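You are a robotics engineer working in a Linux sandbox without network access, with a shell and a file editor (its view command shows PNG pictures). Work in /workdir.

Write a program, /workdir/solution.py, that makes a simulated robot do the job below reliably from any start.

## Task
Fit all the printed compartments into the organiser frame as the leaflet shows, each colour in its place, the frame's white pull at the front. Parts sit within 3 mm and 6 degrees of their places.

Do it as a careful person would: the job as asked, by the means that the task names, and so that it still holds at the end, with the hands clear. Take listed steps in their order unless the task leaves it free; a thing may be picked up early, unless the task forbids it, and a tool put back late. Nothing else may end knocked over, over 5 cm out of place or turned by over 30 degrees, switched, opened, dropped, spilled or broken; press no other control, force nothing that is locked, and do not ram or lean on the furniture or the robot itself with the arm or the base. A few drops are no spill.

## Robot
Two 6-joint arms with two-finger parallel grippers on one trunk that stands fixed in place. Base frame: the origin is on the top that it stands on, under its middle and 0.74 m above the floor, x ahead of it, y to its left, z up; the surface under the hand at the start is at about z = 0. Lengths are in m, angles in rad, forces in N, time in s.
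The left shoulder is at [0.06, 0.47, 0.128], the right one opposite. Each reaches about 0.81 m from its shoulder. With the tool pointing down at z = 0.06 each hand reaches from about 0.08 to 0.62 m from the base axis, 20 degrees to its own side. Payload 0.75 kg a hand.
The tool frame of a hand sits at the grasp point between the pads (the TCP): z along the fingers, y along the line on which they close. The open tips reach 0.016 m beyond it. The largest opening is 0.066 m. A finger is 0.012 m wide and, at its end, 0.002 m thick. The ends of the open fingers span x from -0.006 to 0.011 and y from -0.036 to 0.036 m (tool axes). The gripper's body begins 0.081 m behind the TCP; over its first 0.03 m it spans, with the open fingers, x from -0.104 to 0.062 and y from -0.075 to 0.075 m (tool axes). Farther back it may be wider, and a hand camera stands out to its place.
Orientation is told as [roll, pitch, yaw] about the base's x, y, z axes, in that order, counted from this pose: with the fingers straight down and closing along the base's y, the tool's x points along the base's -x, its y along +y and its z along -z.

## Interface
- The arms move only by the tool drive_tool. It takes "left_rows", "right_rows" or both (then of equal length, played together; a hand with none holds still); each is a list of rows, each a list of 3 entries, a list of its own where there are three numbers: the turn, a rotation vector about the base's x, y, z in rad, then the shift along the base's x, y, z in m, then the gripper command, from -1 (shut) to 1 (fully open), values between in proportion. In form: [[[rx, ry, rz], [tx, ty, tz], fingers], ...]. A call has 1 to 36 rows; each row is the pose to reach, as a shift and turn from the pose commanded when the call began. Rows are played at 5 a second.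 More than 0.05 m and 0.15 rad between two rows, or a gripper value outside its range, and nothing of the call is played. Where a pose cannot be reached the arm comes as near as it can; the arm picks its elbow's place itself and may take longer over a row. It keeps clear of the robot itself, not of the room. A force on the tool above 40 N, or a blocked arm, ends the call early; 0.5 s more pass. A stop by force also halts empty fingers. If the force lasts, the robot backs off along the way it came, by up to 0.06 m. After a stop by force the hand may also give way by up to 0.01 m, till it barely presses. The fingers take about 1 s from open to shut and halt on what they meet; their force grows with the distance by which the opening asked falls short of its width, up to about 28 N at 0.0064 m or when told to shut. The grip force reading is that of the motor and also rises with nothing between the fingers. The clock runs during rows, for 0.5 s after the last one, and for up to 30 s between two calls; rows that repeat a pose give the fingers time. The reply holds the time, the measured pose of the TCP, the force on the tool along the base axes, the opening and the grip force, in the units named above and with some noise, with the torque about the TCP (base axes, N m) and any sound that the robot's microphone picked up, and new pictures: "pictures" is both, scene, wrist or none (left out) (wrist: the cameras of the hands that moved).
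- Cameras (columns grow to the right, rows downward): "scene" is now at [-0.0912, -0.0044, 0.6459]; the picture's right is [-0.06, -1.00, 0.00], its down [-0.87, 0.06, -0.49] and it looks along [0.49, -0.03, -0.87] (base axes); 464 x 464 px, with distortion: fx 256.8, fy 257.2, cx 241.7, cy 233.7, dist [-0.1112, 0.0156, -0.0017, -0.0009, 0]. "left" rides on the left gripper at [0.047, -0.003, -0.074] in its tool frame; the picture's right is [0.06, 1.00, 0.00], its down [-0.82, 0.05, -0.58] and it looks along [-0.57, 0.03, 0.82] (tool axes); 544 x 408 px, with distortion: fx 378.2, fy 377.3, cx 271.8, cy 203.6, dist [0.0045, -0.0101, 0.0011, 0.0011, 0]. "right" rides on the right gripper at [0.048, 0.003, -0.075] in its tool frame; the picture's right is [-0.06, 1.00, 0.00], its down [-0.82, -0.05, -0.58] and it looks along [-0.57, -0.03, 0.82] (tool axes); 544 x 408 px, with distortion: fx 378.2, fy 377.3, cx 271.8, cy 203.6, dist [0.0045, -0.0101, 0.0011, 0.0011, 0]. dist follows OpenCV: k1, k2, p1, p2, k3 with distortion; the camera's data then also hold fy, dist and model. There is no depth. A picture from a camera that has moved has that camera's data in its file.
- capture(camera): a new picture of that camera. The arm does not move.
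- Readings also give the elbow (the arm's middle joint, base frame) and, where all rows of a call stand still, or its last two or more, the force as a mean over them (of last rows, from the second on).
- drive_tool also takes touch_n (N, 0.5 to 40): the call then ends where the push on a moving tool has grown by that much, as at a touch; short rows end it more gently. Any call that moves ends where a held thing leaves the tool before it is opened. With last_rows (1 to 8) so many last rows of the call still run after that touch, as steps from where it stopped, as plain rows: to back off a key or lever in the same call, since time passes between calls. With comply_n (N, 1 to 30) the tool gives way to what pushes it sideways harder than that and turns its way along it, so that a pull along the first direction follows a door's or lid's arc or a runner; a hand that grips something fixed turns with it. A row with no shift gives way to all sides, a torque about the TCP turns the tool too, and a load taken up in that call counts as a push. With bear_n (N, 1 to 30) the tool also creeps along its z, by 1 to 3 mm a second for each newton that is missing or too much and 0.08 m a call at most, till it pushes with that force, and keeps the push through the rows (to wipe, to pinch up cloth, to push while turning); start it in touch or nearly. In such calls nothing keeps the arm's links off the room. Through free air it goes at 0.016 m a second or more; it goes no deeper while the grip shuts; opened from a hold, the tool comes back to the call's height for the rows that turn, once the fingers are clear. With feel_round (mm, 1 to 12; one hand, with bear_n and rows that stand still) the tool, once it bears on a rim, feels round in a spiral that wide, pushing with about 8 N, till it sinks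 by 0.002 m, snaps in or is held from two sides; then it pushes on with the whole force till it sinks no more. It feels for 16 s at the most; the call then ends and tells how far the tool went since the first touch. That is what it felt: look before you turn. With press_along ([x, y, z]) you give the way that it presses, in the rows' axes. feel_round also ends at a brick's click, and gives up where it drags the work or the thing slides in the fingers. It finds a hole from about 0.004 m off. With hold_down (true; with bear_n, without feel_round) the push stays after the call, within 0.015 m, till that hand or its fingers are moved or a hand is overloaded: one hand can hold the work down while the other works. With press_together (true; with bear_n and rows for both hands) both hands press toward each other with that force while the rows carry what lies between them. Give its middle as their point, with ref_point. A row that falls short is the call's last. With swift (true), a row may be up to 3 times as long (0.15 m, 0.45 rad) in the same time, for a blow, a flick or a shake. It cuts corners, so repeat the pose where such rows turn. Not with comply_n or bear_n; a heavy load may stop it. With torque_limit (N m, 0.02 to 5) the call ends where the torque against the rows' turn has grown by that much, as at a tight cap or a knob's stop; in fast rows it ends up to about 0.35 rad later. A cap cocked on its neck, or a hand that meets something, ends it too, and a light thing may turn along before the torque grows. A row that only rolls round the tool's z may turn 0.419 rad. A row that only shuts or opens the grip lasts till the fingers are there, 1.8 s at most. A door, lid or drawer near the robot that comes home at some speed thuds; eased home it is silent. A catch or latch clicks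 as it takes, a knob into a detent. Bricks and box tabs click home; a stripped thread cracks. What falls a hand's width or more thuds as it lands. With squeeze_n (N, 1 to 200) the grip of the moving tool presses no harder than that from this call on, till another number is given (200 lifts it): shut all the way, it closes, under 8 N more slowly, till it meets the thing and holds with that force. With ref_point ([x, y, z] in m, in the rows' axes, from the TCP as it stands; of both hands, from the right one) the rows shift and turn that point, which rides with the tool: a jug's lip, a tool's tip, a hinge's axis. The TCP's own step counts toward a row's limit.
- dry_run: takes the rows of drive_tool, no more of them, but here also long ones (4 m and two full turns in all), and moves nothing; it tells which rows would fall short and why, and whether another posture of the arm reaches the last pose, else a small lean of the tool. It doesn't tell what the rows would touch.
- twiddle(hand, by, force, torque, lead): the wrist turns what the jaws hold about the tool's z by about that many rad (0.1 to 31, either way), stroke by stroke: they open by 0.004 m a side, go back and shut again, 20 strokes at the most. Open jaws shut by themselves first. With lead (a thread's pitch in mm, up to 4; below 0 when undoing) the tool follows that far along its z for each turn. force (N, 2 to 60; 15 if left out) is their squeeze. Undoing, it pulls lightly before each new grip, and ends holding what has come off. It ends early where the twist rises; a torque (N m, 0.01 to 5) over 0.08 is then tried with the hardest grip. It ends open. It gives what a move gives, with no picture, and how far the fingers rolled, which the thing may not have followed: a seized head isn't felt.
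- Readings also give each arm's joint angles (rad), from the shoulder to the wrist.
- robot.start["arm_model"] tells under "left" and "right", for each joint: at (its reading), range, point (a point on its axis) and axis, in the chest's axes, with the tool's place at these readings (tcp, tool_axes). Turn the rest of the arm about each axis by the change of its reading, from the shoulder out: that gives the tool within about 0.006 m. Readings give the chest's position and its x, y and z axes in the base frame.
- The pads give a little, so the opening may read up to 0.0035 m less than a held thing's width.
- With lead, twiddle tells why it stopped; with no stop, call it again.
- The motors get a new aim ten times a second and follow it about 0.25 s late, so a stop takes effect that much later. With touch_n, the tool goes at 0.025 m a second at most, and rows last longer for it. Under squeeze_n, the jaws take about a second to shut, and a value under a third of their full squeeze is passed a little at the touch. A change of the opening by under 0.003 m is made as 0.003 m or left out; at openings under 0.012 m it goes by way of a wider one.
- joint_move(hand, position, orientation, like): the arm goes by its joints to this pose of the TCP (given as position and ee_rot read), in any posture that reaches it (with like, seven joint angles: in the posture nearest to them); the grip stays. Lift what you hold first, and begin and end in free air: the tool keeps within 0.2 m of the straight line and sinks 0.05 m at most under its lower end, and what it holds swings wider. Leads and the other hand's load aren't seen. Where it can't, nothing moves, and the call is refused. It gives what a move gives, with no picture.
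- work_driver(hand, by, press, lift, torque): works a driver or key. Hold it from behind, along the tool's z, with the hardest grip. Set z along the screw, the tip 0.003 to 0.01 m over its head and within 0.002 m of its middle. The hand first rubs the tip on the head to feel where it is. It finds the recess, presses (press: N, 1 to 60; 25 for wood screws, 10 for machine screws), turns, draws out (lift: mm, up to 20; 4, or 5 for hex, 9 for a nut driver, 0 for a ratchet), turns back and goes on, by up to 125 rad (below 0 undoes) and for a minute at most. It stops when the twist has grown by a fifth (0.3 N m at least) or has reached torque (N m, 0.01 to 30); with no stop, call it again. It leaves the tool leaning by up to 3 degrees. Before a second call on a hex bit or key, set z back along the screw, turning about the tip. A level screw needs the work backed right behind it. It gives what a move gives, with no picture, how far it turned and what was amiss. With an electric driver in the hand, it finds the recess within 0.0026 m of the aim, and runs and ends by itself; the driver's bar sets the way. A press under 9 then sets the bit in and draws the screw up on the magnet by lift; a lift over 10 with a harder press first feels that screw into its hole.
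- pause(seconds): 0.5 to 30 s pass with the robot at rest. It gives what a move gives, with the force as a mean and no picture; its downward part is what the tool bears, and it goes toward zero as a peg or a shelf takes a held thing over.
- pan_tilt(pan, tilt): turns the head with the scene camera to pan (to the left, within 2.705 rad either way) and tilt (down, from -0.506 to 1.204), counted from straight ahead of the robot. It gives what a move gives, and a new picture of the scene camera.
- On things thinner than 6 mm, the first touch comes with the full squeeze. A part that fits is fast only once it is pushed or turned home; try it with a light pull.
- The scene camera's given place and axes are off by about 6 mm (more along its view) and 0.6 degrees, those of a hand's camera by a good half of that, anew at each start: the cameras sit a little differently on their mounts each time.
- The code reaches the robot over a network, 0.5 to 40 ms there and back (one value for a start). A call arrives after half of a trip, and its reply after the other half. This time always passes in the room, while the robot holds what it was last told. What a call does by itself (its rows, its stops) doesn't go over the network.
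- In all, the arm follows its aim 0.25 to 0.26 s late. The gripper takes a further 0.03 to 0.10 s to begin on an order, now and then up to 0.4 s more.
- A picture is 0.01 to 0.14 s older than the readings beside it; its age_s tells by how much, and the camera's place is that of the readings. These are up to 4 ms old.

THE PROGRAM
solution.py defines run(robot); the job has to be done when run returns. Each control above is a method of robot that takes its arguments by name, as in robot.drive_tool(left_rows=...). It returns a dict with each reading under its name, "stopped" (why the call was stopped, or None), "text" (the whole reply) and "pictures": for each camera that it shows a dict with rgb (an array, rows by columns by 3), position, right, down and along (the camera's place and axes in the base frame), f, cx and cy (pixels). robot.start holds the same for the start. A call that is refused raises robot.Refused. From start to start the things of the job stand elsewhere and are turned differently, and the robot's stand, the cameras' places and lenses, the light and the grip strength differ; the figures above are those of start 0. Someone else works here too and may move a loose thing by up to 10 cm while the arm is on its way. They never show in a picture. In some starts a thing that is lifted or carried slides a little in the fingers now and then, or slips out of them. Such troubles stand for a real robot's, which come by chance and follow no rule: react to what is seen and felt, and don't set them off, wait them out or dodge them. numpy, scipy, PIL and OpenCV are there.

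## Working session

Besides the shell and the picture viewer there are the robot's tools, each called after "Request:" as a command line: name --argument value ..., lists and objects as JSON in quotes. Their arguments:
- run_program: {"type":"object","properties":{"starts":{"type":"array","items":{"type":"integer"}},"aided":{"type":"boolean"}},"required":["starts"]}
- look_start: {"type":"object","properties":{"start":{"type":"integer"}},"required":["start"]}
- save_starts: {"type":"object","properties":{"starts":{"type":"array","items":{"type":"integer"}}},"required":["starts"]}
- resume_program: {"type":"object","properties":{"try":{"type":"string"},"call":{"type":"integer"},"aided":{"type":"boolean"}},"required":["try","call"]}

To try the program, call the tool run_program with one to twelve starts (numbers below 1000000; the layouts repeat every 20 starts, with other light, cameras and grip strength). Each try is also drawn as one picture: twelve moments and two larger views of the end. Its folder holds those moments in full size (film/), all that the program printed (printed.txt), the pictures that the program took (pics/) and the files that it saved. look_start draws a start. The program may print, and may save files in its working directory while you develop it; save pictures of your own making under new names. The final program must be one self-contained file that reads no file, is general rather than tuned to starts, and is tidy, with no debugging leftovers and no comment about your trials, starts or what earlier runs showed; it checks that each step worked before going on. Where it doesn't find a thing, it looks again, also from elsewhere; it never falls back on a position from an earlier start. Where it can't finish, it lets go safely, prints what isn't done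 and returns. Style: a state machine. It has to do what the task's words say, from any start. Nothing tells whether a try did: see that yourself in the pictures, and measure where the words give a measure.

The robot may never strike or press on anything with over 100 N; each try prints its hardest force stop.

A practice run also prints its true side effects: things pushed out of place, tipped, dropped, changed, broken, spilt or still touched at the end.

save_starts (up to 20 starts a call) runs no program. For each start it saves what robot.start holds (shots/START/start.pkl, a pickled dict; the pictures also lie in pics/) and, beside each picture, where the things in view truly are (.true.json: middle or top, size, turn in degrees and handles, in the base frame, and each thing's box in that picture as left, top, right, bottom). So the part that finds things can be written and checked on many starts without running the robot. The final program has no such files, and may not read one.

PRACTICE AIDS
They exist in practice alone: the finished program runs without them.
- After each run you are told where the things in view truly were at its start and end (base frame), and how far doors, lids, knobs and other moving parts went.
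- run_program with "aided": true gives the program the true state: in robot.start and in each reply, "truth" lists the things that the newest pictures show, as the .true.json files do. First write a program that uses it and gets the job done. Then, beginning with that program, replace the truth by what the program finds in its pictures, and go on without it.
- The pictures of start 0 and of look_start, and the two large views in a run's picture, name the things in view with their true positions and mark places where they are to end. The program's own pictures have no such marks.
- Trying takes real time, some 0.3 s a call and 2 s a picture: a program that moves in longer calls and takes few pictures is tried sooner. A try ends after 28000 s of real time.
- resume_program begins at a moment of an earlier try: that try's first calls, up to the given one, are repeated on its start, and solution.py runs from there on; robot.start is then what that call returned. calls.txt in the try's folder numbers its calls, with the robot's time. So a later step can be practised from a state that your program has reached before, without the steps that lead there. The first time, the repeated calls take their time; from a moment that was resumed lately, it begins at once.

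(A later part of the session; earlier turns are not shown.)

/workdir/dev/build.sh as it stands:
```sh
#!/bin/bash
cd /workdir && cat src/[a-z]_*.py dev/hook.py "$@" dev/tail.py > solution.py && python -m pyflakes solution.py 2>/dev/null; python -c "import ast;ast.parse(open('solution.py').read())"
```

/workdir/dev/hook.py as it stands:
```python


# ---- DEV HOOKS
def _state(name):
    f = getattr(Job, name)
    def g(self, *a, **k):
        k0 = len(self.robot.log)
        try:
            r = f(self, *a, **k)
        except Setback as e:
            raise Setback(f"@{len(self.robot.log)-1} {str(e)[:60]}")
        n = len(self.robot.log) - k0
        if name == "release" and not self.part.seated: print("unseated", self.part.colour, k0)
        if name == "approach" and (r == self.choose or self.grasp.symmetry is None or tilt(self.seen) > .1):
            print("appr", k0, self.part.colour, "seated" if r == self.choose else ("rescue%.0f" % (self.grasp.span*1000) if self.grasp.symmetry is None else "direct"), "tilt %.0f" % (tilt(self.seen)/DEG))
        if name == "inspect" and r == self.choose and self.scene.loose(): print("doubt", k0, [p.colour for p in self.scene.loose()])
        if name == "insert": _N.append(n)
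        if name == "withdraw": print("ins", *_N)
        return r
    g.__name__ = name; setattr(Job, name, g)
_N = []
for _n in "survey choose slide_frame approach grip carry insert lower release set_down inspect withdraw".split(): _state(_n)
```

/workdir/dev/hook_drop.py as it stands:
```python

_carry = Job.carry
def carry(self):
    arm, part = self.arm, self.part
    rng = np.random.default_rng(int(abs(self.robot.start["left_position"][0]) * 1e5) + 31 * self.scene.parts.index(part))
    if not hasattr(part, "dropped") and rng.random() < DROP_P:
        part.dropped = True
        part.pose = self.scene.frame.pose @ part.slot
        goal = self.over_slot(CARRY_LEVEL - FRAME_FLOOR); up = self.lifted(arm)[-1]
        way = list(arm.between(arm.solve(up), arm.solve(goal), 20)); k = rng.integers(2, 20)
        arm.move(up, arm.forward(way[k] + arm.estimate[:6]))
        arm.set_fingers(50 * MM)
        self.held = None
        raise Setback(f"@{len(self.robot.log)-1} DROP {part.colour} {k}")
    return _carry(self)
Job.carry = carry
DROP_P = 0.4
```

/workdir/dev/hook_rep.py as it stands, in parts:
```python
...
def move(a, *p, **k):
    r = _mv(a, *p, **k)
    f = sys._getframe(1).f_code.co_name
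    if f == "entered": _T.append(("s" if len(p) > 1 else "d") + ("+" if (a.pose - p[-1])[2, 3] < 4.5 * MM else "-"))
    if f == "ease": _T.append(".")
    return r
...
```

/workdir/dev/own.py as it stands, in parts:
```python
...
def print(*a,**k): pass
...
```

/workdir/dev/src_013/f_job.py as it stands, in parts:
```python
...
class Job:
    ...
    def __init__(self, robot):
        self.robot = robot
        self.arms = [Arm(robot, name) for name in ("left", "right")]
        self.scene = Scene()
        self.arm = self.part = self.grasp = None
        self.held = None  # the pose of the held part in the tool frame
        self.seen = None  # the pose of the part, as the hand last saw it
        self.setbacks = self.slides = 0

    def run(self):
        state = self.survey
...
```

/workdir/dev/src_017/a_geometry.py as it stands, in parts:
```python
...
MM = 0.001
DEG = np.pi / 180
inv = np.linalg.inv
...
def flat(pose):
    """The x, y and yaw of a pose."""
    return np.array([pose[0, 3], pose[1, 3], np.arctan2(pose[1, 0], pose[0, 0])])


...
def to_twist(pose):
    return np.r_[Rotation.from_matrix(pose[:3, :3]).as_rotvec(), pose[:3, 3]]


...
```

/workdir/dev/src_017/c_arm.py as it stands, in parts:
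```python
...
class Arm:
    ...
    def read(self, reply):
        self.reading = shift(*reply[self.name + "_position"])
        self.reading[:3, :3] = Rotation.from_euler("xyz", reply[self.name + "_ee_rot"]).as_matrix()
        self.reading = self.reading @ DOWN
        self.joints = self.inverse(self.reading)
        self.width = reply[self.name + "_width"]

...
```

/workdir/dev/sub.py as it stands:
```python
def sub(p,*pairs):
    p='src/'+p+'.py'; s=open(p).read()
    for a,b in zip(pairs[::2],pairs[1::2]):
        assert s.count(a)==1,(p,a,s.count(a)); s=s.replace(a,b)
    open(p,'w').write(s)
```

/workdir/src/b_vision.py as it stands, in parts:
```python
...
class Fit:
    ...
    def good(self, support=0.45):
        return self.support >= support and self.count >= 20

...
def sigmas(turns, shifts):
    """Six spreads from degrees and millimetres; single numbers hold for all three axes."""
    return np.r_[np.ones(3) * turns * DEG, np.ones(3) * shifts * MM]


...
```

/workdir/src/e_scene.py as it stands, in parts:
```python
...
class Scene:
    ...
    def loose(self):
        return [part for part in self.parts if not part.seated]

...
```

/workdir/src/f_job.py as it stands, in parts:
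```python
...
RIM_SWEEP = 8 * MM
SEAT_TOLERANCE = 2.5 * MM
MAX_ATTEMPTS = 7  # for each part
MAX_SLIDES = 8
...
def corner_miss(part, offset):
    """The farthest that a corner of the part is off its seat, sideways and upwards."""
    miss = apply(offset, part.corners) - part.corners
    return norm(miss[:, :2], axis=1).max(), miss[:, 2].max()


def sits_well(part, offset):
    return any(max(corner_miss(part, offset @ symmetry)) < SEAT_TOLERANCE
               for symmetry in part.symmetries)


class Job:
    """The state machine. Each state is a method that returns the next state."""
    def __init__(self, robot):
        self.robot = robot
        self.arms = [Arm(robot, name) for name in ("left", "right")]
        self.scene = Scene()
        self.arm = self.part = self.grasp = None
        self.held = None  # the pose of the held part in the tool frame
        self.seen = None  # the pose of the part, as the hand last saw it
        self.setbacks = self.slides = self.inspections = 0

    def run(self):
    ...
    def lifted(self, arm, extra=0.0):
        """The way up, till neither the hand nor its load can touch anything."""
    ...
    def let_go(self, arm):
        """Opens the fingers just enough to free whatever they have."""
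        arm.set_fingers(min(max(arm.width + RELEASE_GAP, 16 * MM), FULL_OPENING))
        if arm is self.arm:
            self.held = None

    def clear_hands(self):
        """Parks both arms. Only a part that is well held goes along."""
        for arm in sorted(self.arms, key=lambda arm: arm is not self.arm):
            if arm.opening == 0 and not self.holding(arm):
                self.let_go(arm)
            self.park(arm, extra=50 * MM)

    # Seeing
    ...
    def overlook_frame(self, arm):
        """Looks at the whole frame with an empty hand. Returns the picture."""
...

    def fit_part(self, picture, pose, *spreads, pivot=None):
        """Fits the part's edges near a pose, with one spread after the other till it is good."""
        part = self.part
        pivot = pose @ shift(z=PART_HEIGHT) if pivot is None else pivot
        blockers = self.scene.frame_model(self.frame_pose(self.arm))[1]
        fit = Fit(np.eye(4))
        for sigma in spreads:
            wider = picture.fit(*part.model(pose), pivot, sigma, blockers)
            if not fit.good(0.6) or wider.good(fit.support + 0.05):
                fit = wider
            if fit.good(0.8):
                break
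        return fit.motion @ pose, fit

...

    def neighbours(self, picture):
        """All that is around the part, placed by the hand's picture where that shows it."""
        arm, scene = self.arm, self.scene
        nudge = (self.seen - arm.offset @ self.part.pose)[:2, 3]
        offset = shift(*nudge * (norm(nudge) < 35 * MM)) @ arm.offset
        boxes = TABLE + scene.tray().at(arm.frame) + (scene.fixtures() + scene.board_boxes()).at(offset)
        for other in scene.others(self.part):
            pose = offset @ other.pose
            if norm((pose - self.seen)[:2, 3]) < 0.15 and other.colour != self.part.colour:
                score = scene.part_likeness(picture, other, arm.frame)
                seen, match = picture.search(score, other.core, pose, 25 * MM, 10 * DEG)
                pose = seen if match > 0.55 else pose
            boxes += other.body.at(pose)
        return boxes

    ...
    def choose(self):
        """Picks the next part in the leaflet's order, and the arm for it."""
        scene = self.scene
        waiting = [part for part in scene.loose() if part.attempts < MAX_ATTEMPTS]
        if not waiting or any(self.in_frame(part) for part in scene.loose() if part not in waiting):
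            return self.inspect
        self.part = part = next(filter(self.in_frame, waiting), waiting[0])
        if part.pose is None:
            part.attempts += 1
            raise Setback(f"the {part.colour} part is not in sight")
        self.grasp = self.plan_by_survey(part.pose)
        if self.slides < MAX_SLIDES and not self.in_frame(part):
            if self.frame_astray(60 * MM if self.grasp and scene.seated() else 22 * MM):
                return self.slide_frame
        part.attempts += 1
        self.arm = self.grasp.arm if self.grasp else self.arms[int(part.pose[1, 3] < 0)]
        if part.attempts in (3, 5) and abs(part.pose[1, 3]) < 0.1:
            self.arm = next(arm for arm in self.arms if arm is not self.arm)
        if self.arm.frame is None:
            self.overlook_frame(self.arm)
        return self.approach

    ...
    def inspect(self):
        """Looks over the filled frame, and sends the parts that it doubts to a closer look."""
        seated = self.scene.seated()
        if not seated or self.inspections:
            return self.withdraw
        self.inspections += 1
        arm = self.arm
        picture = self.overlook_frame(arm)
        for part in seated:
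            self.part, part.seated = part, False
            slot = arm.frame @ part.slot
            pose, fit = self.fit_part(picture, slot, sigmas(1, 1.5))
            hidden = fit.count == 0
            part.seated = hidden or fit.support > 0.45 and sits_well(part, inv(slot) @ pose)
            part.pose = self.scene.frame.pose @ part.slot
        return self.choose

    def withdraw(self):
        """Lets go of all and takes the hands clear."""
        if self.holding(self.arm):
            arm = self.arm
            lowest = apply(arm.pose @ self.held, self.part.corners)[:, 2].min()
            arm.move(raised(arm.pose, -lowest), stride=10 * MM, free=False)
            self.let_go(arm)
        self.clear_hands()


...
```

```bash
cd /workdir && python - <<'EOF'
exec(open('dev/sub.py').read())
sub('f_job',
'''def sits_well(part, offset):
    return any(max(corner_miss(part, offset @ symmetry)) < SEAT_TOLERANCE
               for symmetry in part.symmetries)''',
'''def sits_well(part, offset, tolerance=2.5 * MM):
    return any(max(corner_miss(part, offset @ symmetry)) < tolerance
               for symmetry in part.symmetries)''',
'SEAT_TOLERANCE = 2.5 * MM\n','',
'''        self.setbacks = self.slides = self.inspections = 0
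''','''        self.setbacks = self.slides = 0
        self.inspected = False
''',
'''    def fit_part(self, picture, pose, *spreads, pivot=None):
        """Fits the part's edges near a pose, with one spread after the other till it is good."""
        part = self.part
''','''    def fit_part(self, picture, pose, *spreads, pivot=None, part=None):
        """Fits the part's edges near a pose, with one spread after the other till it is good."""
        part = part or self.part
''',
'''    def neighbours(self, picture):''','''    def all_seated(self, overview):
        """Checks the fitted parts in a picture of the whole frame. Those in doubt become loose."""
        seated = self.scene.seated()
        for part in seated:
            part.seated, part.pose = False, self.scene.frame.pose @ part.slot
            slot = self.arm.frame @ part.slot
            pose, fit = self.fit_part(overview, slot, sigmas(1, 1.5), part=part)
            part.seated = (fit.count == 0  # it is hidden
                           or fit.support > 0.45 and sits_well(part, inv(slot) @ pose, 3.5 * MM))
        return all(part.seated for part in seated)

    def neighbours(self, picture):''',
'''            return self.inspect
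        self.part''','''            return self.withdraw if self.inspected or not scene.seated() else self.inspect
        self.part''',
'''            self.overlook_frame(self.arm)
        return self.approach''','''            overview = self.overlook_frame(self.arm)
            if not any(map(self.in_frame, scene.loose())) and not self.all_seated(overview):
                part.attempts -= 1
                return self.choose
        return self.approach''',
'''        self.let_go(arm)
        picture = arm.move(*self.lifted(arm) or''','''        self.let_go(arm)
        self.inspected = False
        picture = arm.move(*self.lifted(arm) or''')
s=open('src/f_job.py').read()
a=s.index('        seated = self.scene.seated()\n        if not seated or self.inspections'); b=s.index('    def withdraw')
s=s[:a]+'''        self.inspected = True
        self.all_seated(self.overlook_frame(self.arm))
        return self.choose

'''+s[b:]
open('src/f_job.py','w').write(s)
h=open('dev/hook.py').read()
h=h.replace('''        if name == "inspect" and r == self.choose and self.scene.loose(): print("doubt", k0, [p.colour for p in self.scene.loose()])\n''','')
h+='''_als = Job.all_seated
def all_seated(self, pic):
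    before = self.scene.seated(); r = _als(self, pic)
    if not r: print("doubt", len(self.robot.log) - 1, [p.colour for p in before if not p.seated])
    return r
Job.all_seated = all_seated
'''
open('dev/hook.py','w').write(h)
EOF
sed -i 's/DROP_P = 0.4/DROP_P = 0.5/; s/k = rng.integers(2, 20)/k = rng.integers(6, 20)/' dev/hook_drop.py; dev/build.sh dev/hook_drop.py
```

```text
(no output)
```

Request:
run_program --starts '[57,58,59,60,61,62,63,64]'

```text
start 57: the program ran to its end; ended at 709 s after 254 calls; force stops 0; side effects: none; picture: runs/020_start57/film.png
truly, at the start (base frame, m): organiser frame middle [0.315, 0.076, 0.014], turned -92.0 degrees; corner compartment middle [0.413, 0.414, 0.028], turned -3.0 degrees; long compartment middle [0.442, -0.228, 0.028], turned -95.0 degrees; square compartment middle [0.24, -0.124, 0.028], turned -87.0 degrees; double compartment middle [0.415, 0.272, 0.028], turned -93.0 degrees; double compartment middle [0.327, -0.163, 0.028], turned -24.0 degrees; double compartment middle [0.227, 0.302, 0.028], turned -3.0 degrees; square compartment middle [0.318, 0.288, 0.028], turned -45.0 degrees; square compartment middle [0.232, -0.214, 0.028], turned -100.0 degrees; corner compartment middle [0.331, -0.28, 0.028], turned -95.0 degrees; square compartment middle [0.234, 0.442, 0.028], turned -89.0 degrees; square compartment middle [0.308, 0.388, 0.028], turned -83.0 degrees; parts board middle [0.337, -0.218, 0.005], turned -95.0 degrees; parts board middle [0.335, 0.356, 0.005], turned -93.0 degrees; leaflet middle [0.625, 0.085, 0.133], turned -90.0 degrees
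truly, at the end (base frame, m): organiser frame middle [0.222, 0.059, 0.014], turned -87.0 degrees; corner compartment middle [0.27, 0.129, 0.027], turned -87.0 degrees; long compartment middle [0.298, 0.018, 0.027], turned -87.0 degrees; square compartment middle [0.158, 0.101, 0.027], turned -87.0 degrees; double compartment middle [0.228, 0.059, 0.027], turned -87.0 degrees; double compartment middle [0.254, -0.007, 0.027], turned 93.0 degrees; double compartment middle [0.179, 0.148, 0.027], turned 92.0 degrees; square compartment middle [0.204, 0.103, 0.027], turned -88.0 degrees; square compartment middle [0.208, 0.013, 0.027], turned -88.0 degrees; corner compartment middle [0.186, -0.01, 0.027], turned -88.0 degrees; square compartment middle [0.249, 0.105, 0.027], turned -177.0 degrees; square compartment middle [0.161, 0.056, 0.027], turned -88.0 degrees; parts board middle [0.335, 0.356, 0.005], turned -93.0 degrees; parts board middle [0.337, -0.218, 0.005], turned -95.0 degrees
carry: @24 DROP teal 7
carry: @46 DROP orange 13
appr 50 orange direct tilt 14
carry: @69 DROP blue 11
appr 82 blue direct tilt 37
grip: @83 the blue part is not where it was
appr 87 blue rescue44 tilt 38
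grip: @104 the blue part is not where it was
carry: @181 DROP pink 17
appr 185 pink rescue2 tilt 0
carry: @217 DROP yellow 16
ins 2 2 2 2 2 2 4 2 2 11 3
All compartments are fitted.
real 1151 s

start 58: the program ran to its end; ended at 695 s after 237 calls; force stops 0; side effects: none; picture: runs/020_start58/film.png
truly, at the start (base frame, m): organiser frame middle [0.371, 0.0, 0.014], turned 180.0 degrees; corner compartment middle [0.42, 0.332, 0.028], turned 0.0 degrees; long compartment middle [0.441, -0.319, 0.028], turned -95.0 degrees; square compartment middle [0.238, -0.218, 0.028], turned -87.0 degrees; double compartment middle [0.43, 0.19, 0.028], turned -90.0 degrees; double compartment middle [0.34, -0.256, 0.028], turned -5.0 degrees; double compartment middle [0.24, 0.21, 0.028], turned 0.0 degrees; square compartment middle [0.323, 0.19, 0.028], turned -96.0 degrees; square compartment middle [0.231, -0.307, 0.028], turned -100.0 degrees; corner compartment middle [0.335, -0.392, 0.028], turned -131.0 degrees; square compartment middle [0.245, 0.338, 0.028], turned -1.0 degrees; square compartment middle [0.317, 0.3, 0.028], turned -80.0 degrees; parts board middle [0.336, -0.311, 0.005], turned -95.0 degrees; parts board middle [0.345, 0.27, 0.005], turned -90.0 degrees; leaflet middle [0.623, 0.008, 0.133], turned -87.0 degrees
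truly, at the end (base frame, m): organiser frame middle [0.294, -0.007, 0.014], turned -85.0 degrees; corner compartment middle [0.339, 0.065, 0.027], turned -85.0 degrees; long compartment middle [0.371, -0.044, 0.027], turned 95.0 degrees; square compartment middle [0.229, 0.033, 0.027], turned -86.0 degrees; double compartment middle [0.3, -0.006, 0.027], turned -85.0 degrees; double compartment middle [0.329, -0.071, 0.027], turned 95.0 degrees; double compartment middle [0.247, 0.079, 0.027], turned 95.0 degrees; square compartment middle [0.274, 0.036, 0.027], turned -85.0 degrees; square compartment middle [0.282, -0.053, 0.027], turned -85.0 degrees; corner compartment middle [0.261, -0.078, 0.027], turned -84.0 degrees; square compartment middle [0.319, 0.041, 0.027], turned 5.0 degrees; square compartment middle [0.233, -0.012, 0.027], turned -85.0 degrees; parts board middle [0.337, -0.313, 0.005], turned -95.0 degrees; parts board middle [0.345, 0.27, 0.005], turned -90.0 degrees
slide_frame: @20 the frame is not where it was
carry: @38 the right arm stopped: stopped in row 6 (right hand): the he
carry: @48 the right arm stopped: stopped in row 7 (right hand): the he
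appr 53 teal rescue38 tilt 91
appr 68 teal direct tilt 8
carry: @97 the right arm stopped: stopped in row 6 (right hand): the he
carry: @131 DROP yellow 12
appr 135 yellow direct tilt 14
carry: @199 DROP yellow 17
carry: @221 DROP grey 15
appr 225 grey direct tilt 21
ins 2 3 2 4 4 2 3 2 3 2 2
All compartments are fitted.
real 1138 s

start 59: the program ran to its end; ended at 526 s after 221 calls; force stops 0; side effects: none; picture: runs/020_start59/film.png
truly, at the start (base frame, m): organiser frame middle [0.312, -0.009, 0.014], turned -91.0 degrees; corner compartment middle [0.435, 0.334, 0.028], turned -3.0 degrees; long compartment middle [0.438, -0.289, 0.028], turned -81.0 degrees; square compartment middle [0.217, -0.256, 0.028], turned 37.0 degrees; double compartment middle [0.438, 0.192, 0.028], turned -93.0 degrees; double compartment middle [0.326, -0.251, 0.028], turned 9.0 degrees; double compartment middle [0.249, 0.22, 0.028], turned -3.0 degrees; square compartment middle [0.331, 0.197, 0.028], turned -99.0 degrees; square compartment middle [0.231, -0.326, 0.028], turned -86.0 degrees; corner compartment middle [0.343, -0.366, 0.028], turned -81.0 degrees; square compartment middle [0.245, 0.329, 0.028], turned 133.0 degrees; square compartment middle [0.33, 0.307, 0.028], turned -83.0 degrees; parts board middle [0.334, -0.305, 0.005], turned -81.0 degrees; leaflet middle [0.625, -0.015, 0.133], turned -90.0 degrees; parts board middle [0.357, 0.276, 0.005], turned -93.0 degrees
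truly, at the end (base frame, m): organiser frame middle [0.288, -0.014, 0.014], turned -95.0 degrees; corner compartment middle [0.344, 0.05, 0.027], turned -95.0 degrees; long compartment middle [0.358, -0.064, 0.027], turned -94.0 degrees; square compartment middle [0.23, 0.036, 0.027], turned -4.0 degrees; double compartment middle [0.295, -0.014, 0.027], turned 85.0 degrees; double compartment middle [0.311, -0.083, 0.027], turned 86.0 degrees; double compartment middle [0.257, 0.079, 0.027], turned 85.0 degrees; square compartment middle [0.276, 0.032, 0.027], turned -95.0 degrees; square compartment middle [0.269, -0.057, 0.027], turned -95.0 degrees; corner compartment middle [0.244, -0.078, 0.027], turned -94.0 degrees; square compartment middle [0.32, 0.029, 0.027], turned 85.0 degrees; square compartment middle [0.227, -0.008, 0.027], turned -95.0 degrees; parts board middle [0.334, -0.305, 0.005], turned -81.0 degrees; parts board middle [0.357, 0.275, 0.005], turned -93.0 degrees
carry: @49 DROP blue 6
carry: @73 DROP red 6
lower: @168 the frame is not where it was
lower: @188 the frame is not where it was
ins 2 3 3 3 11 3 3 2 3 5 5 2 3
All compartments are fitted.
real 885 s

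start 60: the program ran to its end; ended at 452 s after 182 calls; force stops 0; side effects: none; picture: runs/020_start60/film.png
truly, at the start (base frame, m): organiser frame middle [0.376, -0.045, 0.014], turned -90.0 degrees; corner compartment middle [0.412, 0.293, 0.028], turned 2.0 degrees; long compartment middle [0.438, -0.354, 0.028], turned -91.0 degrees; square compartment middle [0.229, -0.265, 0.028], turned -83.0 degrees; double compartment middle [0.447, 0.174, 0.028], turned 142.0 degrees; double compartment middle [0.338, -0.284, 0.028], turned -28.0 degrees; double compartment middle [0.237, 0.164, 0.028], turned 2.0 degrees; square compartment middle [0.321, 0.147, 0.028], turned -94.0 degrees; square compartment middle [0.228, -0.355, 0.028], turned -96.0 degrees; corner compartment middle [0.331, -0.414, 0.028], turned -91.0 degrees; square compartment middle [0.232, 0.32, 0.028], turned 28.0 degrees; square compartment middle [0.31, 0.257, 0.028], turned -78.0 degrees; parts board middle [0.333, -0.352, 0.005], turned -91.0 degrees; parts board middle [0.34, 0.228, 0.005], turned -88.0 degrees; leaflet middle [0.625, -0.065, 0.133], turned -90.0 degrees
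truly, at the end (base frame, m): organiser frame middle [0.29, -0.042, 0.014], turned -92.0 degrees; corner compartment middle [0.344, 0.024, 0.027], turned -92.0 degrees; long compartment middle [0.361, -0.09, 0.027], turned 88.0 degrees; square compartment middle [0.229, 0.005, 0.027], turned -92.0 degrees; double compartment middle [0.296, -0.042, 0.027], turned 88.0 degrees; double compartment middle [0.316, -0.11, 0.027], turned 88.0 degrees; double compartment middle [0.254, 0.049, 0.027], turned 88.0 degrees; square compartment middle [0.275, 0.003, 0.027], turned -92.0 degrees; square compartment middle [0.272, -0.086, 0.027], turned -2.0 degrees; corner compartment middle [0.248, -0.107, 0.027], turned -93.0 degrees; square compartment middle [0.32, 0.002, 0.027], turned -3.0 degrees; square compartment middle [0.229, -0.039, 0.027], turned -92.0 degrees; parts board middle [0.333, -0.352, 0.005], turned -91.0 degrees; parts board middle [0.34, 0.228, 0.005], turned -88.0 degrees
carry: @23 DROP teal 12
appr 27 teal direct tilt 37
carry: @91 DROP purple 16
carry: @123 DROP white 8
appr 127 white direct tilt 12
carry: @166 DROP grey 9
ins 2 2 2 3 2 2 2 2 3 2 2
All compartments are fitted.
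real 764 s

start 61: the program ran to its end; ended at 665 s after 260 calls; force stops 0; side effects: none; picture: runs/020_start61/film.png
truly, at the start (base frame, m): organiser frame middle [0.367, 0.076, 0.014], turned -92.0 degrees; corner compartment middle [0.458, 0.425, 0.028], turned 3.0 degrees; long compartment middle [0.494, -0.236, 0.028], turned -93.0 degrees; square compartment middle [0.289, -0.139, 0.028], turned -85.0 degrees; double compartment middle [0.474, 0.284, 0.028], turned -87.0 degrees; double compartment middle [0.392, -0.175, 0.028], turned -3.0 degrees; double compartment middle [0.284, 0.295, 0.028], turned 3.0 degrees; square compartment middle [0.357, 0.281, 0.028], turned 180.0 degrees; square compartment middle [0.275, -0.244, 0.028], turned 30.0 degrees; corner compartment middle [0.386, -0.292, 0.028], turned -93.0 degrees; square compartment middle [0.278, 0.435, 0.028], turned -83.0 degrees; square compartment middle [0.357, 0.389, 0.028], turned -77.0 degrees; parts board middle [0.389, -0.23, 0.005], turned -93.0 degrees; parts board middle [0.386, 0.36, 0.005], turned -87.0 degrees; leaflet middle [0.673, 0.082, 0.133], turned -90.0 degrees
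truly, at the end (base frame, m): organiser frame middle [0.281, 0.048, 0.014], turned -92.0 degrees; corner compartment middle [0.333, 0.114, 0.027], turned -92.0 degrees; long compartment middle [0.353, 0.001, 0.027], turned -92.0 degrees; square compartment middle [0.22, 0.095, 0.027], turned -2.0 degrees; double compartment middle [0.287, 0.047, 0.027], turned -92.0 degrees; double compartment middle [0.308, -0.021, 0.027], turned 88.0 degrees; double compartment middle [0.245, 0.14, 0.027], turned 88.0 degrees; square compartment middle [0.266, 0.093, 0.027], turned -2.0 degrees; square compartment middle [0.263, 0.004, 0.027], turned 88.0 degrees; corner compartment middle [0.24, -0.019, 0.027], turned -92.0 degrees; square compartment middle [0.31, 0.092, 0.027], turned 178.0 degrees; square compartment middle [0.22, 0.05, 0.027], turned -2.0 degrees; parts board middle [0.386, 0.36, 0.005], turned -88.0 degrees; parts board middle [0.389, -0.23, 0.005], turned -93.0 degrees
carry: @47 DROP blue 6
carry: @105 DROP green 10
carry: @124 DROP white 11
carry: @158 DROP yellow 8
appr 162 yellow direct tilt 36
carry: @213 DROP grey 8
doubt 216 ['pink']
appr 219 pink rescue2 tilt 3
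ins 2 2 3 3 3 3 2 3 3 38 3 3
All compartments are fitted.
real 1136 s

start 62: the program ran to its end; ended at 676 s after 231 calls; force stops 0; side effects: none; picture: runs/020_start62/film.png
truly, at the start (base frame, m): organiser frame middle [0.419, 0.067, 0.014], turned -9.0 degrees; corner compartment middle [0.468, 0.45, 0.028], turned -119.0 degrees; long compartment middle [0.482, -0.236, 0.028], turned -89.0 degrees; square compartment middle [0.27, -0.157, 0.028], turned -81.0 degrees; double compartment middle [0.461, 0.27, 0.028], turned 169.0 degrees; double compartment middle [0.376, -0.184, 0.028], turned 1.0 degrees; double compartment middle [0.288, 0.304, 0.028], turned 1.0 degrees; square compartment middle [0.371, 0.285, 0.028], turned -95.0 degrees; square compartment middle [0.272, -0.247, 0.028], turned -94.0 degrees; corner compartment middle [0.378, -0.301, 0.028], turned -89.0 degrees; square compartment middle [0.285, 0.444, 0.028], turned -85.0 degrees; square compartment middle [0.363, 0.395, 0.028], turned -79.0 degrees; parts board middle [0.377, -0.239, 0.005], turned -89.0 degrees; parts board middle [0.392, 0.366, 0.005], turned -89.0 degrees; leaflet middle [0.682, 0.157, 0.133], turned -90.0 degrees
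truly, at the end (base frame, m): organiser frame middle [0.288, 0.025, 0.014], turned -87.0 degrees; corner compartment middle [0.335, 0.095, 0.027], turned -87.0 degrees; long compartment middle [0.364, -0.016, 0.027], turned -87.0 degrees; square compartment middle [0.224, 0.067, 0.027], turned -87.0 degrees; double compartment middle [0.294, 0.025, 0.027], turned 93.0 degrees; double compartment middle [0.32, -0.041, 0.027], turned 93.0 degrees; double compartment middle [0.243, 0.112, 0.027], turned -87.0 degrees; square compartment middle [0.269, 0.069, 0.027], turned -177.0 degrees; square compartment middle [0.274, -0.021, 0.027], turned -87.0 degrees; corner compartment middle [0.252, -0.045, 0.027], turned -87.0 degrees; square compartment middle [0.314, 0.071, 0.027], turned -179.0 degrees; square compartment middle [0.227, 0.021, 0.027], turned -87.0 degrees; parts board middle [0.392, 0.366, 0.005], turned -89.0 degrees; parts board middle [0.375, -0.243, 0.005], turned -88.0 degrees
carry: @25 DROP teal 17
appr 29 teal direct tilt 9
carry: @59 DROP blue 7
appr 63 blue direct tilt 8
grip: @64 the blue part is not where it was
appr 68 blue direct tilt 22
grip: @81 the red part is not where it was
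carry: @91 DROP red 6
appr 95 red rescue38 tilt 85
appr 111 red direct tilt 11
carry: @178 DROP pink 15
appr 182 pink direct tilt 42
carry: @214 DROP grey 14
appr 218 grey direct tilt 19
ins 2 3 2 2 4 2 2 2 2 5 2
All compartments are fitted.
real 1122 s

start 63: the program ran to its end; ended at 683 s after 236 calls; force stops 0; side effects: none; picture: runs/020_start63/film.png
truly, at the start (base frame, m): organiser frame middle [0.372, -0.054, 0.014], turned -99.0 degrees; corner compartment middle [0.477, 0.265, 0.028], turned 14.0 degrees; long compartment middle [0.494, -0.344, 0.028], turned -87.0 degrees; square compartment middle [0.292, -0.291, 0.028], turned 63.0 degrees; double compartment middle [0.496, 0.135, 0.028], turned -77.0 degrees; double compartment middle [0.388, -0.277, 0.028], turned 176.0 degrees; double compartment middle [0.295, 0.176, 0.028], turned -1.0 degrees; square compartment middle [0.378, 0.155, 0.028], turned -97.0 degrees; square compartment middle [0.285, -0.362, 0.028], turned -92.0 degrees; corner compartment middle [0.393, -0.412, 0.028], turned -87.0 degrees; square compartment middle [0.286, 0.284, 0.028], turned 132.0 degrees; square compartment middle [0.374, 0.265, 0.028], turned -81.0 degrees; parts board middle [0.389, -0.35, 0.005], turned -87.0 degrees; parts board middle [0.402, 0.234, 0.005], turned -91.0 degrees; leaflet middle [0.672, -0.025, 0.133], turned -88.0 degrees
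truly, at the end (base frame, m): organiser frame middle [0.29, -0.034, 0.014], turned -93.0 degrees; corner compartment middle [0.346, 0.031, 0.027], turned -94.0 degrees; long compartment middle [0.361, -0.084, 0.027], turned -93.0 degrees; square compartment middle [0.231, 0.015, 0.027], turned 87.0 degrees; double compartment middle [0.297, -0.035, 0.027], turned -93.0 degrees; double compartment middle [0.315, -0.103, 0.027], turned -93.0 degrees; double compartment middle [0.256, 0.059, 0.027], turned 87.0 degrees; square compartment middle [0.277, 0.012, 0.027], turned -93.0 degrees; square compartment middle [0.272, -0.078, 0.027], turned -3.0 degrees; corner compartment middle [0.247, -0.099, 0.027], turned -94.0 degrees; square compartment middle [0.322, 0.01, 0.027], turned 86.0 degrees; square compartment middle [0.229, -0.03, 0.027], turned -2.0 degrees; parts board middle [0.389, -0.35, 0.005], turned -87.0 degrees; parts board middle [0.402, 0.234, 0.005], turned -91.0 degrees
carry: @86 DROP purple 15
appr 90 purple rescue44 tilt 92
carry: @137 DROP white 16
appr 144 white rescue38 tilt 69
grip: @148 the white part is not where it was
choose: @154 the frame is not where it was
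appr 161 white direct tilt 12
grip: @162 the white part is not where it was
appr 169 white direct tilt 38
carry: @191 DROP pink 11
appr 195 pink direct tilt 69
ins 3 2 3 2 5 3 3 5 2 7 2
All compartments are fitted.
real 1140 s

start 64: the program ran to its end; ended at 630 s after 235 calls; force stops 0; side effects: none; picture: runs/020_start64/film.png
truly, at the start (base frame, m): organiser frame middle [0.345, 0.041, 0.014], turned -94.0 degrees; corner compartment middle [0.426, 0.376, 0.028], turned -2.0 degrees; long compartment middle [0.444, -0.238, 0.028], turned -79.0 degrees; square compartment middle [0.222, -0.193, 0.028], turned -71.0 degrees; double compartment middle [0.431, 0.233, 0.028], turned -92.0 degrees; double compartment middle [0.33, -0.203, 0.028], turned 11.0 degrees; double compartment middle [0.242, 0.261, 0.028], turned -2.0 degrees; square compartment middle [0.324, 0.237, 0.028], turned -98.0 degrees; square compartment middle [0.238, -0.282, 0.028], turned -84.0 degrees; corner compartment middle [0.334, -0.356, 0.028], turned 102.0 degrees; square compartment middle [0.23, 0.405, 0.028], turned -27.0 degrees; square compartment middle [0.336, 0.334, 0.028], turned 10.0 degrees; parts board middle [0.34, -0.258, 0.005], turned -79.0 degrees; parts board middle [0.349, 0.317, 0.005], turned -92.0 degrees; leaflet middle [0.627, 0.031, 0.133], turned -89.0 degrees
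truly, at the end (base frame, m): organiser frame middle [0.291, 0.017, 0.014], turned -88.0 degrees; corner compartment middle [0.34, 0.086, 0.027], turned -88.0 degrees; long compartment middle [0.367, -0.026, 0.027], turned -88.0 degrees; square compartment middle [0.228, 0.059, 0.027], turned -88.0 degrees; double compartment middle [0.298, 0.017, 0.027], turned 92.0 degrees; double compartment middle [0.323, -0.05, 0.027], turned 92.0 degrees; double compartment middle [0.249, 0.105, 0.027], turned 92.0 degrees; square compartment middle [0.273, 0.061, 0.027], turned -87.0 degrees; square compartment middle [0.277, -0.029, 0.027], turned -87.0 degrees; corner compartment middle [0.254, -0.052, 0.027], turned -88.0 degrees; square compartment middle [0.317, 0.062, 0.027], turned -88.0 degrees; square compartment middle [0.23, 0.014, 0.027], turned 2.0 degrees; parts board middle [0.349, 0.317, 0.005], turned -92.0 degrees; parts board middle [0.341, -0.257, 0.005], turned -79.0 degrees
carry: @48 DROP blue 16
appr 52 blue direct tilt 14
carry: @71 DROP red 7
appr 75 red direct tilt 13
carry: @92 DROP yellow 14
carry: @113 DROP purple 9
appr 117 purple rescue44 tilt 91
carry: @159 DROP white 6
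carry: @178 DROP pink 18
appr 182 pink rescue2 tilt 3
grip: @183 the pink part is not where it was
carry: @217 DROP grey 13
ins 2 2 2 2 2 2 3 2 2 3 4
All compartments are fitted.
real 1035 s
```

```bash
cd /workdir && cat > dev/hook_q.py <<'EOF'
_ss = Job.sight_slot
def sight_slot(self, picture):
    o = _ss(self, picture)
    s = self.grasp.symmetry
    print("      OFF", to_twist(s@o@inv(s))/sigmas(1,1), "frame", flat(self.arm.frame)/(MM,MM,DEG))
    return o
Job.sight_slot = sight_slot
EOF
(HOOK="hook_drop hook_q" timeout 570 python dev/replay.py 020_start61 219 167,170,183,203,208,216 164 2>&1 | grep -v "search\|fit " | cut -c1-110 | head -120)
```

```text
[164] grip r at [260. -63.  53.] err [ 0.1 -0.2  0.2 -0.8  1.5 -1.1] w65.6
[166] travel r at [222.  91. 115.] err [-1.6  1.8  1.  -0.5  2.4 -6.8] w42.5
      OFF [-1.1 -5.7  0.1  0.4 -3.8 56.8] frame [291.4  44.2 -89.6]
[167] ease r at [222.  86. 101.] err [ 0.1  0.2 -0.3  0.5 -0.6 -1.6] w42.5
      OFF [-0.   0.2 -0.2  0.5 -2.6 42.7] frame [291.5  44.  -90. ]
[168] entered r at [222.  89.  90.] err [ 0.8 -0.2  0.4  0.3  1.8  6.8] w42.5
      OFF [ 0.   1.   0.1 -2.7 -2.7 32.5] frame [292.3  44.  -89.9]
[170] entered r at [223.  88.  90.] err [ 1.  -0.5  0.3 -0.   1.2  7.6] w42.5
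[171] entered r at [222.  89.  88.] err [ 0.8 -0.7  0.7 -0.2  1.6  6.1] w42.5
[172] insert r at [223.  87. 104.] err [ 0.3 -0.4  0.5  0.4  0.6  2.3] w42.5
[173] ease r at [223.  85. 101.] err [ 0.  -0.3  0.3 -0.  -0.2  0.1] w42.5
      OFF [-0.   0.3  1.1  3.5 -3.6 45.1] frame [292.5  44.4 -90.8]
[174] ease r at [224.  87. 101.] err [ 0.1 -0.  -0.2  0.6 -0.5  0.5] w42.5
      OFF [-0.   0.3 -0.2  1.8 -2.2 44.6] frame [292.9  44.3 -91. ]
[175] entered r at [224.  92.  89.] err [ 1.3 -0.2  0.3  0.5  3.2  7.8] w42.5
      OFF [ 0.5  1.   0.1 -3.3 -2.4 32.2] frame [293.5  44.4 -91. ]
[177] entered r at [225.  91.  89.] err [ 1.  -0.3  0.3  0.3  1.8  7.6] w42.5
[178] entered r at [225.  92.  89.] err [ 0.7 -0.1  0.3  0.8  2.8  7.2] w42.5
[179] insert r at [226.  90. 103.] err [-0.  -0.  -0.1  1.2  1.1  1.8] w42.5
[180] ease r at [225.  88. 101.] err [ 0.1 -0.1  0.   0.4  0.4 -0. ] w42.5
      OFF [-0.1 -0.1  0.3  2.6 -2.7 44.5] frame [295.   45.  -91.5]
[181] ease r at [226.  89. 100.] err [ 0.2  0.2  0.1 -0.4  0.  -0.1] w42.5
      OFF [-0.3  0.3  0.2  1.6 -3.7 43.9] frame [296.4  44.4 -91.7]
[182] entered r at [228.  92.  89.] err [ 1.  -0.4  0.3  0.3  3.   7.9] w42.5
      OFF [ 0.4  1.   0.3 -2.3 -2.7 32.9] frame [298.2  43.8 -91.9]
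[184] entered r at [230.  91.  89.] err [ 0.6 -0.4  0.1 -0.1  1.5  7.8] w42.5
[185] entered r at [230.  92.  89.] err [ 0.6 -0.7 -0.   0.   2.1  7.7] w42.5
[186] insert r at [231.  89. 100.] err [-0.2 -0.5  0.   0.9 -0.5  0. ] w42.5
[187] ease r at [230.  86. 100.] err [-0.2 -0.3  0.   0.6 -0.2 -0. ] w42.5
      OFF [ 0.5 -0.5  0.   4.2 -2.1 44.3] frame [298.1  44.1 -91.9]
[188] entered r at [228.  90.  89.] err [ 1.5 -0.2  0.3 -1.4  4.1  8.6] w42.5
      OFF [ 0.1  1.6  0.2 -1.8 -4.4 33.3] frame [300.3  43.2 -92.1]
[190] entered r at [231.  91.  89.] err [ 1.   0.1  0.2 -1.   2.1  8. ] w42.5
[191] entered r at [231.  91.  89.] err [ 0.8 -0.1  0.  -0.8  1.6  7.5] w42.5
[192] insert r at [231.  89. 105.] err [ 0.1  0.2  0.1 -1.2  0.2  4.6] w42.5
[193] ease r at [233.  86.  98.] err [-0.1  0.4 -0.1  0.4  0.2 -2.5] w42.5
      OFF [-0.7 -0.6  0.   4.5 -3.5 42.4] frame [304.8  42.8 -92.7]
[194] ease r at [236.  85. 100.] err [-0.1 -0.3  0.2 -1.  -0.2  1. ] w42.5
      OFF [ 0.5  0.2  0.5  3.7 -3.8 44.6] frame [304.6  42.4 -93. ]
[195] entered r at [236.  90.  89.] err [ 1.5  0.   0.1 -1.2  4.3  8.7] w42.5
      OFF [-0.1  1.7  0.2 -2.6 -4.3 33.2] frame [308.   40.2 -93.6]
[197] entered r at [240.  89.  89.] err [ 0.8  0.1 -0.2 -0.8  1.4  8.1] w42.5
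[198] entered r at [241.  89.  89.] err [ 0.7 -0.   0.2 -0.1  1.6  7.8] w42.5
[199] insert r at [240.  88. 104.] err [ 0.1  0.4 -0.1 -0.7  0.6  4.1] w42.5
[200] ease r at [241.  82. 100.] err [-0.1  0.1 -0.2  0.3  0.4 -0.1] w42.5
      OFF [ 0.2 -0.2  0.1  6.9 -2.7 43.9] frame [307.7  40.9 -93.9]
[201] ease r at [241.  83. 102.] err [ 0.2 -0.   0.2 -0.3  0.7  2. ] w42.5
      OFF [-0.1  0.1  0.1  5.1 -3.6 46.4] frame [308.2  41.1 -93.7]
[202] ease r at [241.  81.  96.] err [-0.2  0.3 -0.1 -0.4 -1.6 -3.4] w42.5
      OFF [-0.5 -0.3 -0.   8.  -3.9 41.2] frame [314.4  38.3 -94.5]
[203] ease r at [247.  81. 101.] err [ 0.1 -0.2 -0.1 -0.3  0.5  1.7] w42.5
      OFF [ 0.4  0.4 -0.   5.2 -2.5 45. ] frame [313.5  38.  -94.6]
[204] entered r at [247.  82.  84.] err [ 0.6 -0.3  0.1 -0.2  1.4  3.2] w42.5
[205] lower r at [250.  87.  67.] err [ 0.3 -0.1  0.2  0.1  0.2  2.5] w42.5
      OFF [-0.2  0.5  0.  -0.3 -0.2 11.5] frame [320.3  35.2 -95.1]
[207] release r at [256.  81. 103.] err [ 0.2  0.1  0.2 -0.7  1.8  3. ] w53.7
[208] travel r at [ 378. -356.  151.] err [ 1.2  0.3  0.  -0.7 -1.1  8.7] w65.6
[209] grip r at [ 384. -291.   80.] err [-0.2 -0.3 -0.  -1.2  0.7 -0.7] w65.6
[210] grip r at [ 383. -291.   51.] err [-0.3  0.1  0.1 -1.   0.   0.2] w65.6
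[212] carry r at [ 325. -165.  119.] err [-0.7  0.4  0.   0.4  0.7 -1.1] w42.8
carry: @213 DROP grey 8
[214] park r at [ 271. -459.  206.] err [-1.  -0.6  0.1  0.8  1.1  6. ] w49.6
[216] travel r at [232. -25. 146.] err [-0.5  0.1 -0.  -0.7 -1.1 -8.1] w66.0
doubt 216 ['pink']
[217] park r at [ 271. -459.  208.] err [ 0.2 -0.5  0.2  1.3  0.6  7.8] w66.0
[218] travel l at [309. 130. 148.] err [ 0.6  1.  -0.1  1.5  1.4 -6.2] w65.6
[219] travel l at [186.  16. 148.] err [ 2.7  0.7 -0.3  0.5 -1.5 -2.1] w65.6
appr 219 pink rescue2 tilt 3
end
[array([ 0.2,  0.3, -0.8, -3.6,  0.6,  0.8]), array([-4.3,  0.4, -0.9, -0.1, -0.6,  2.9])] [array([-2.3,  0.1]
```

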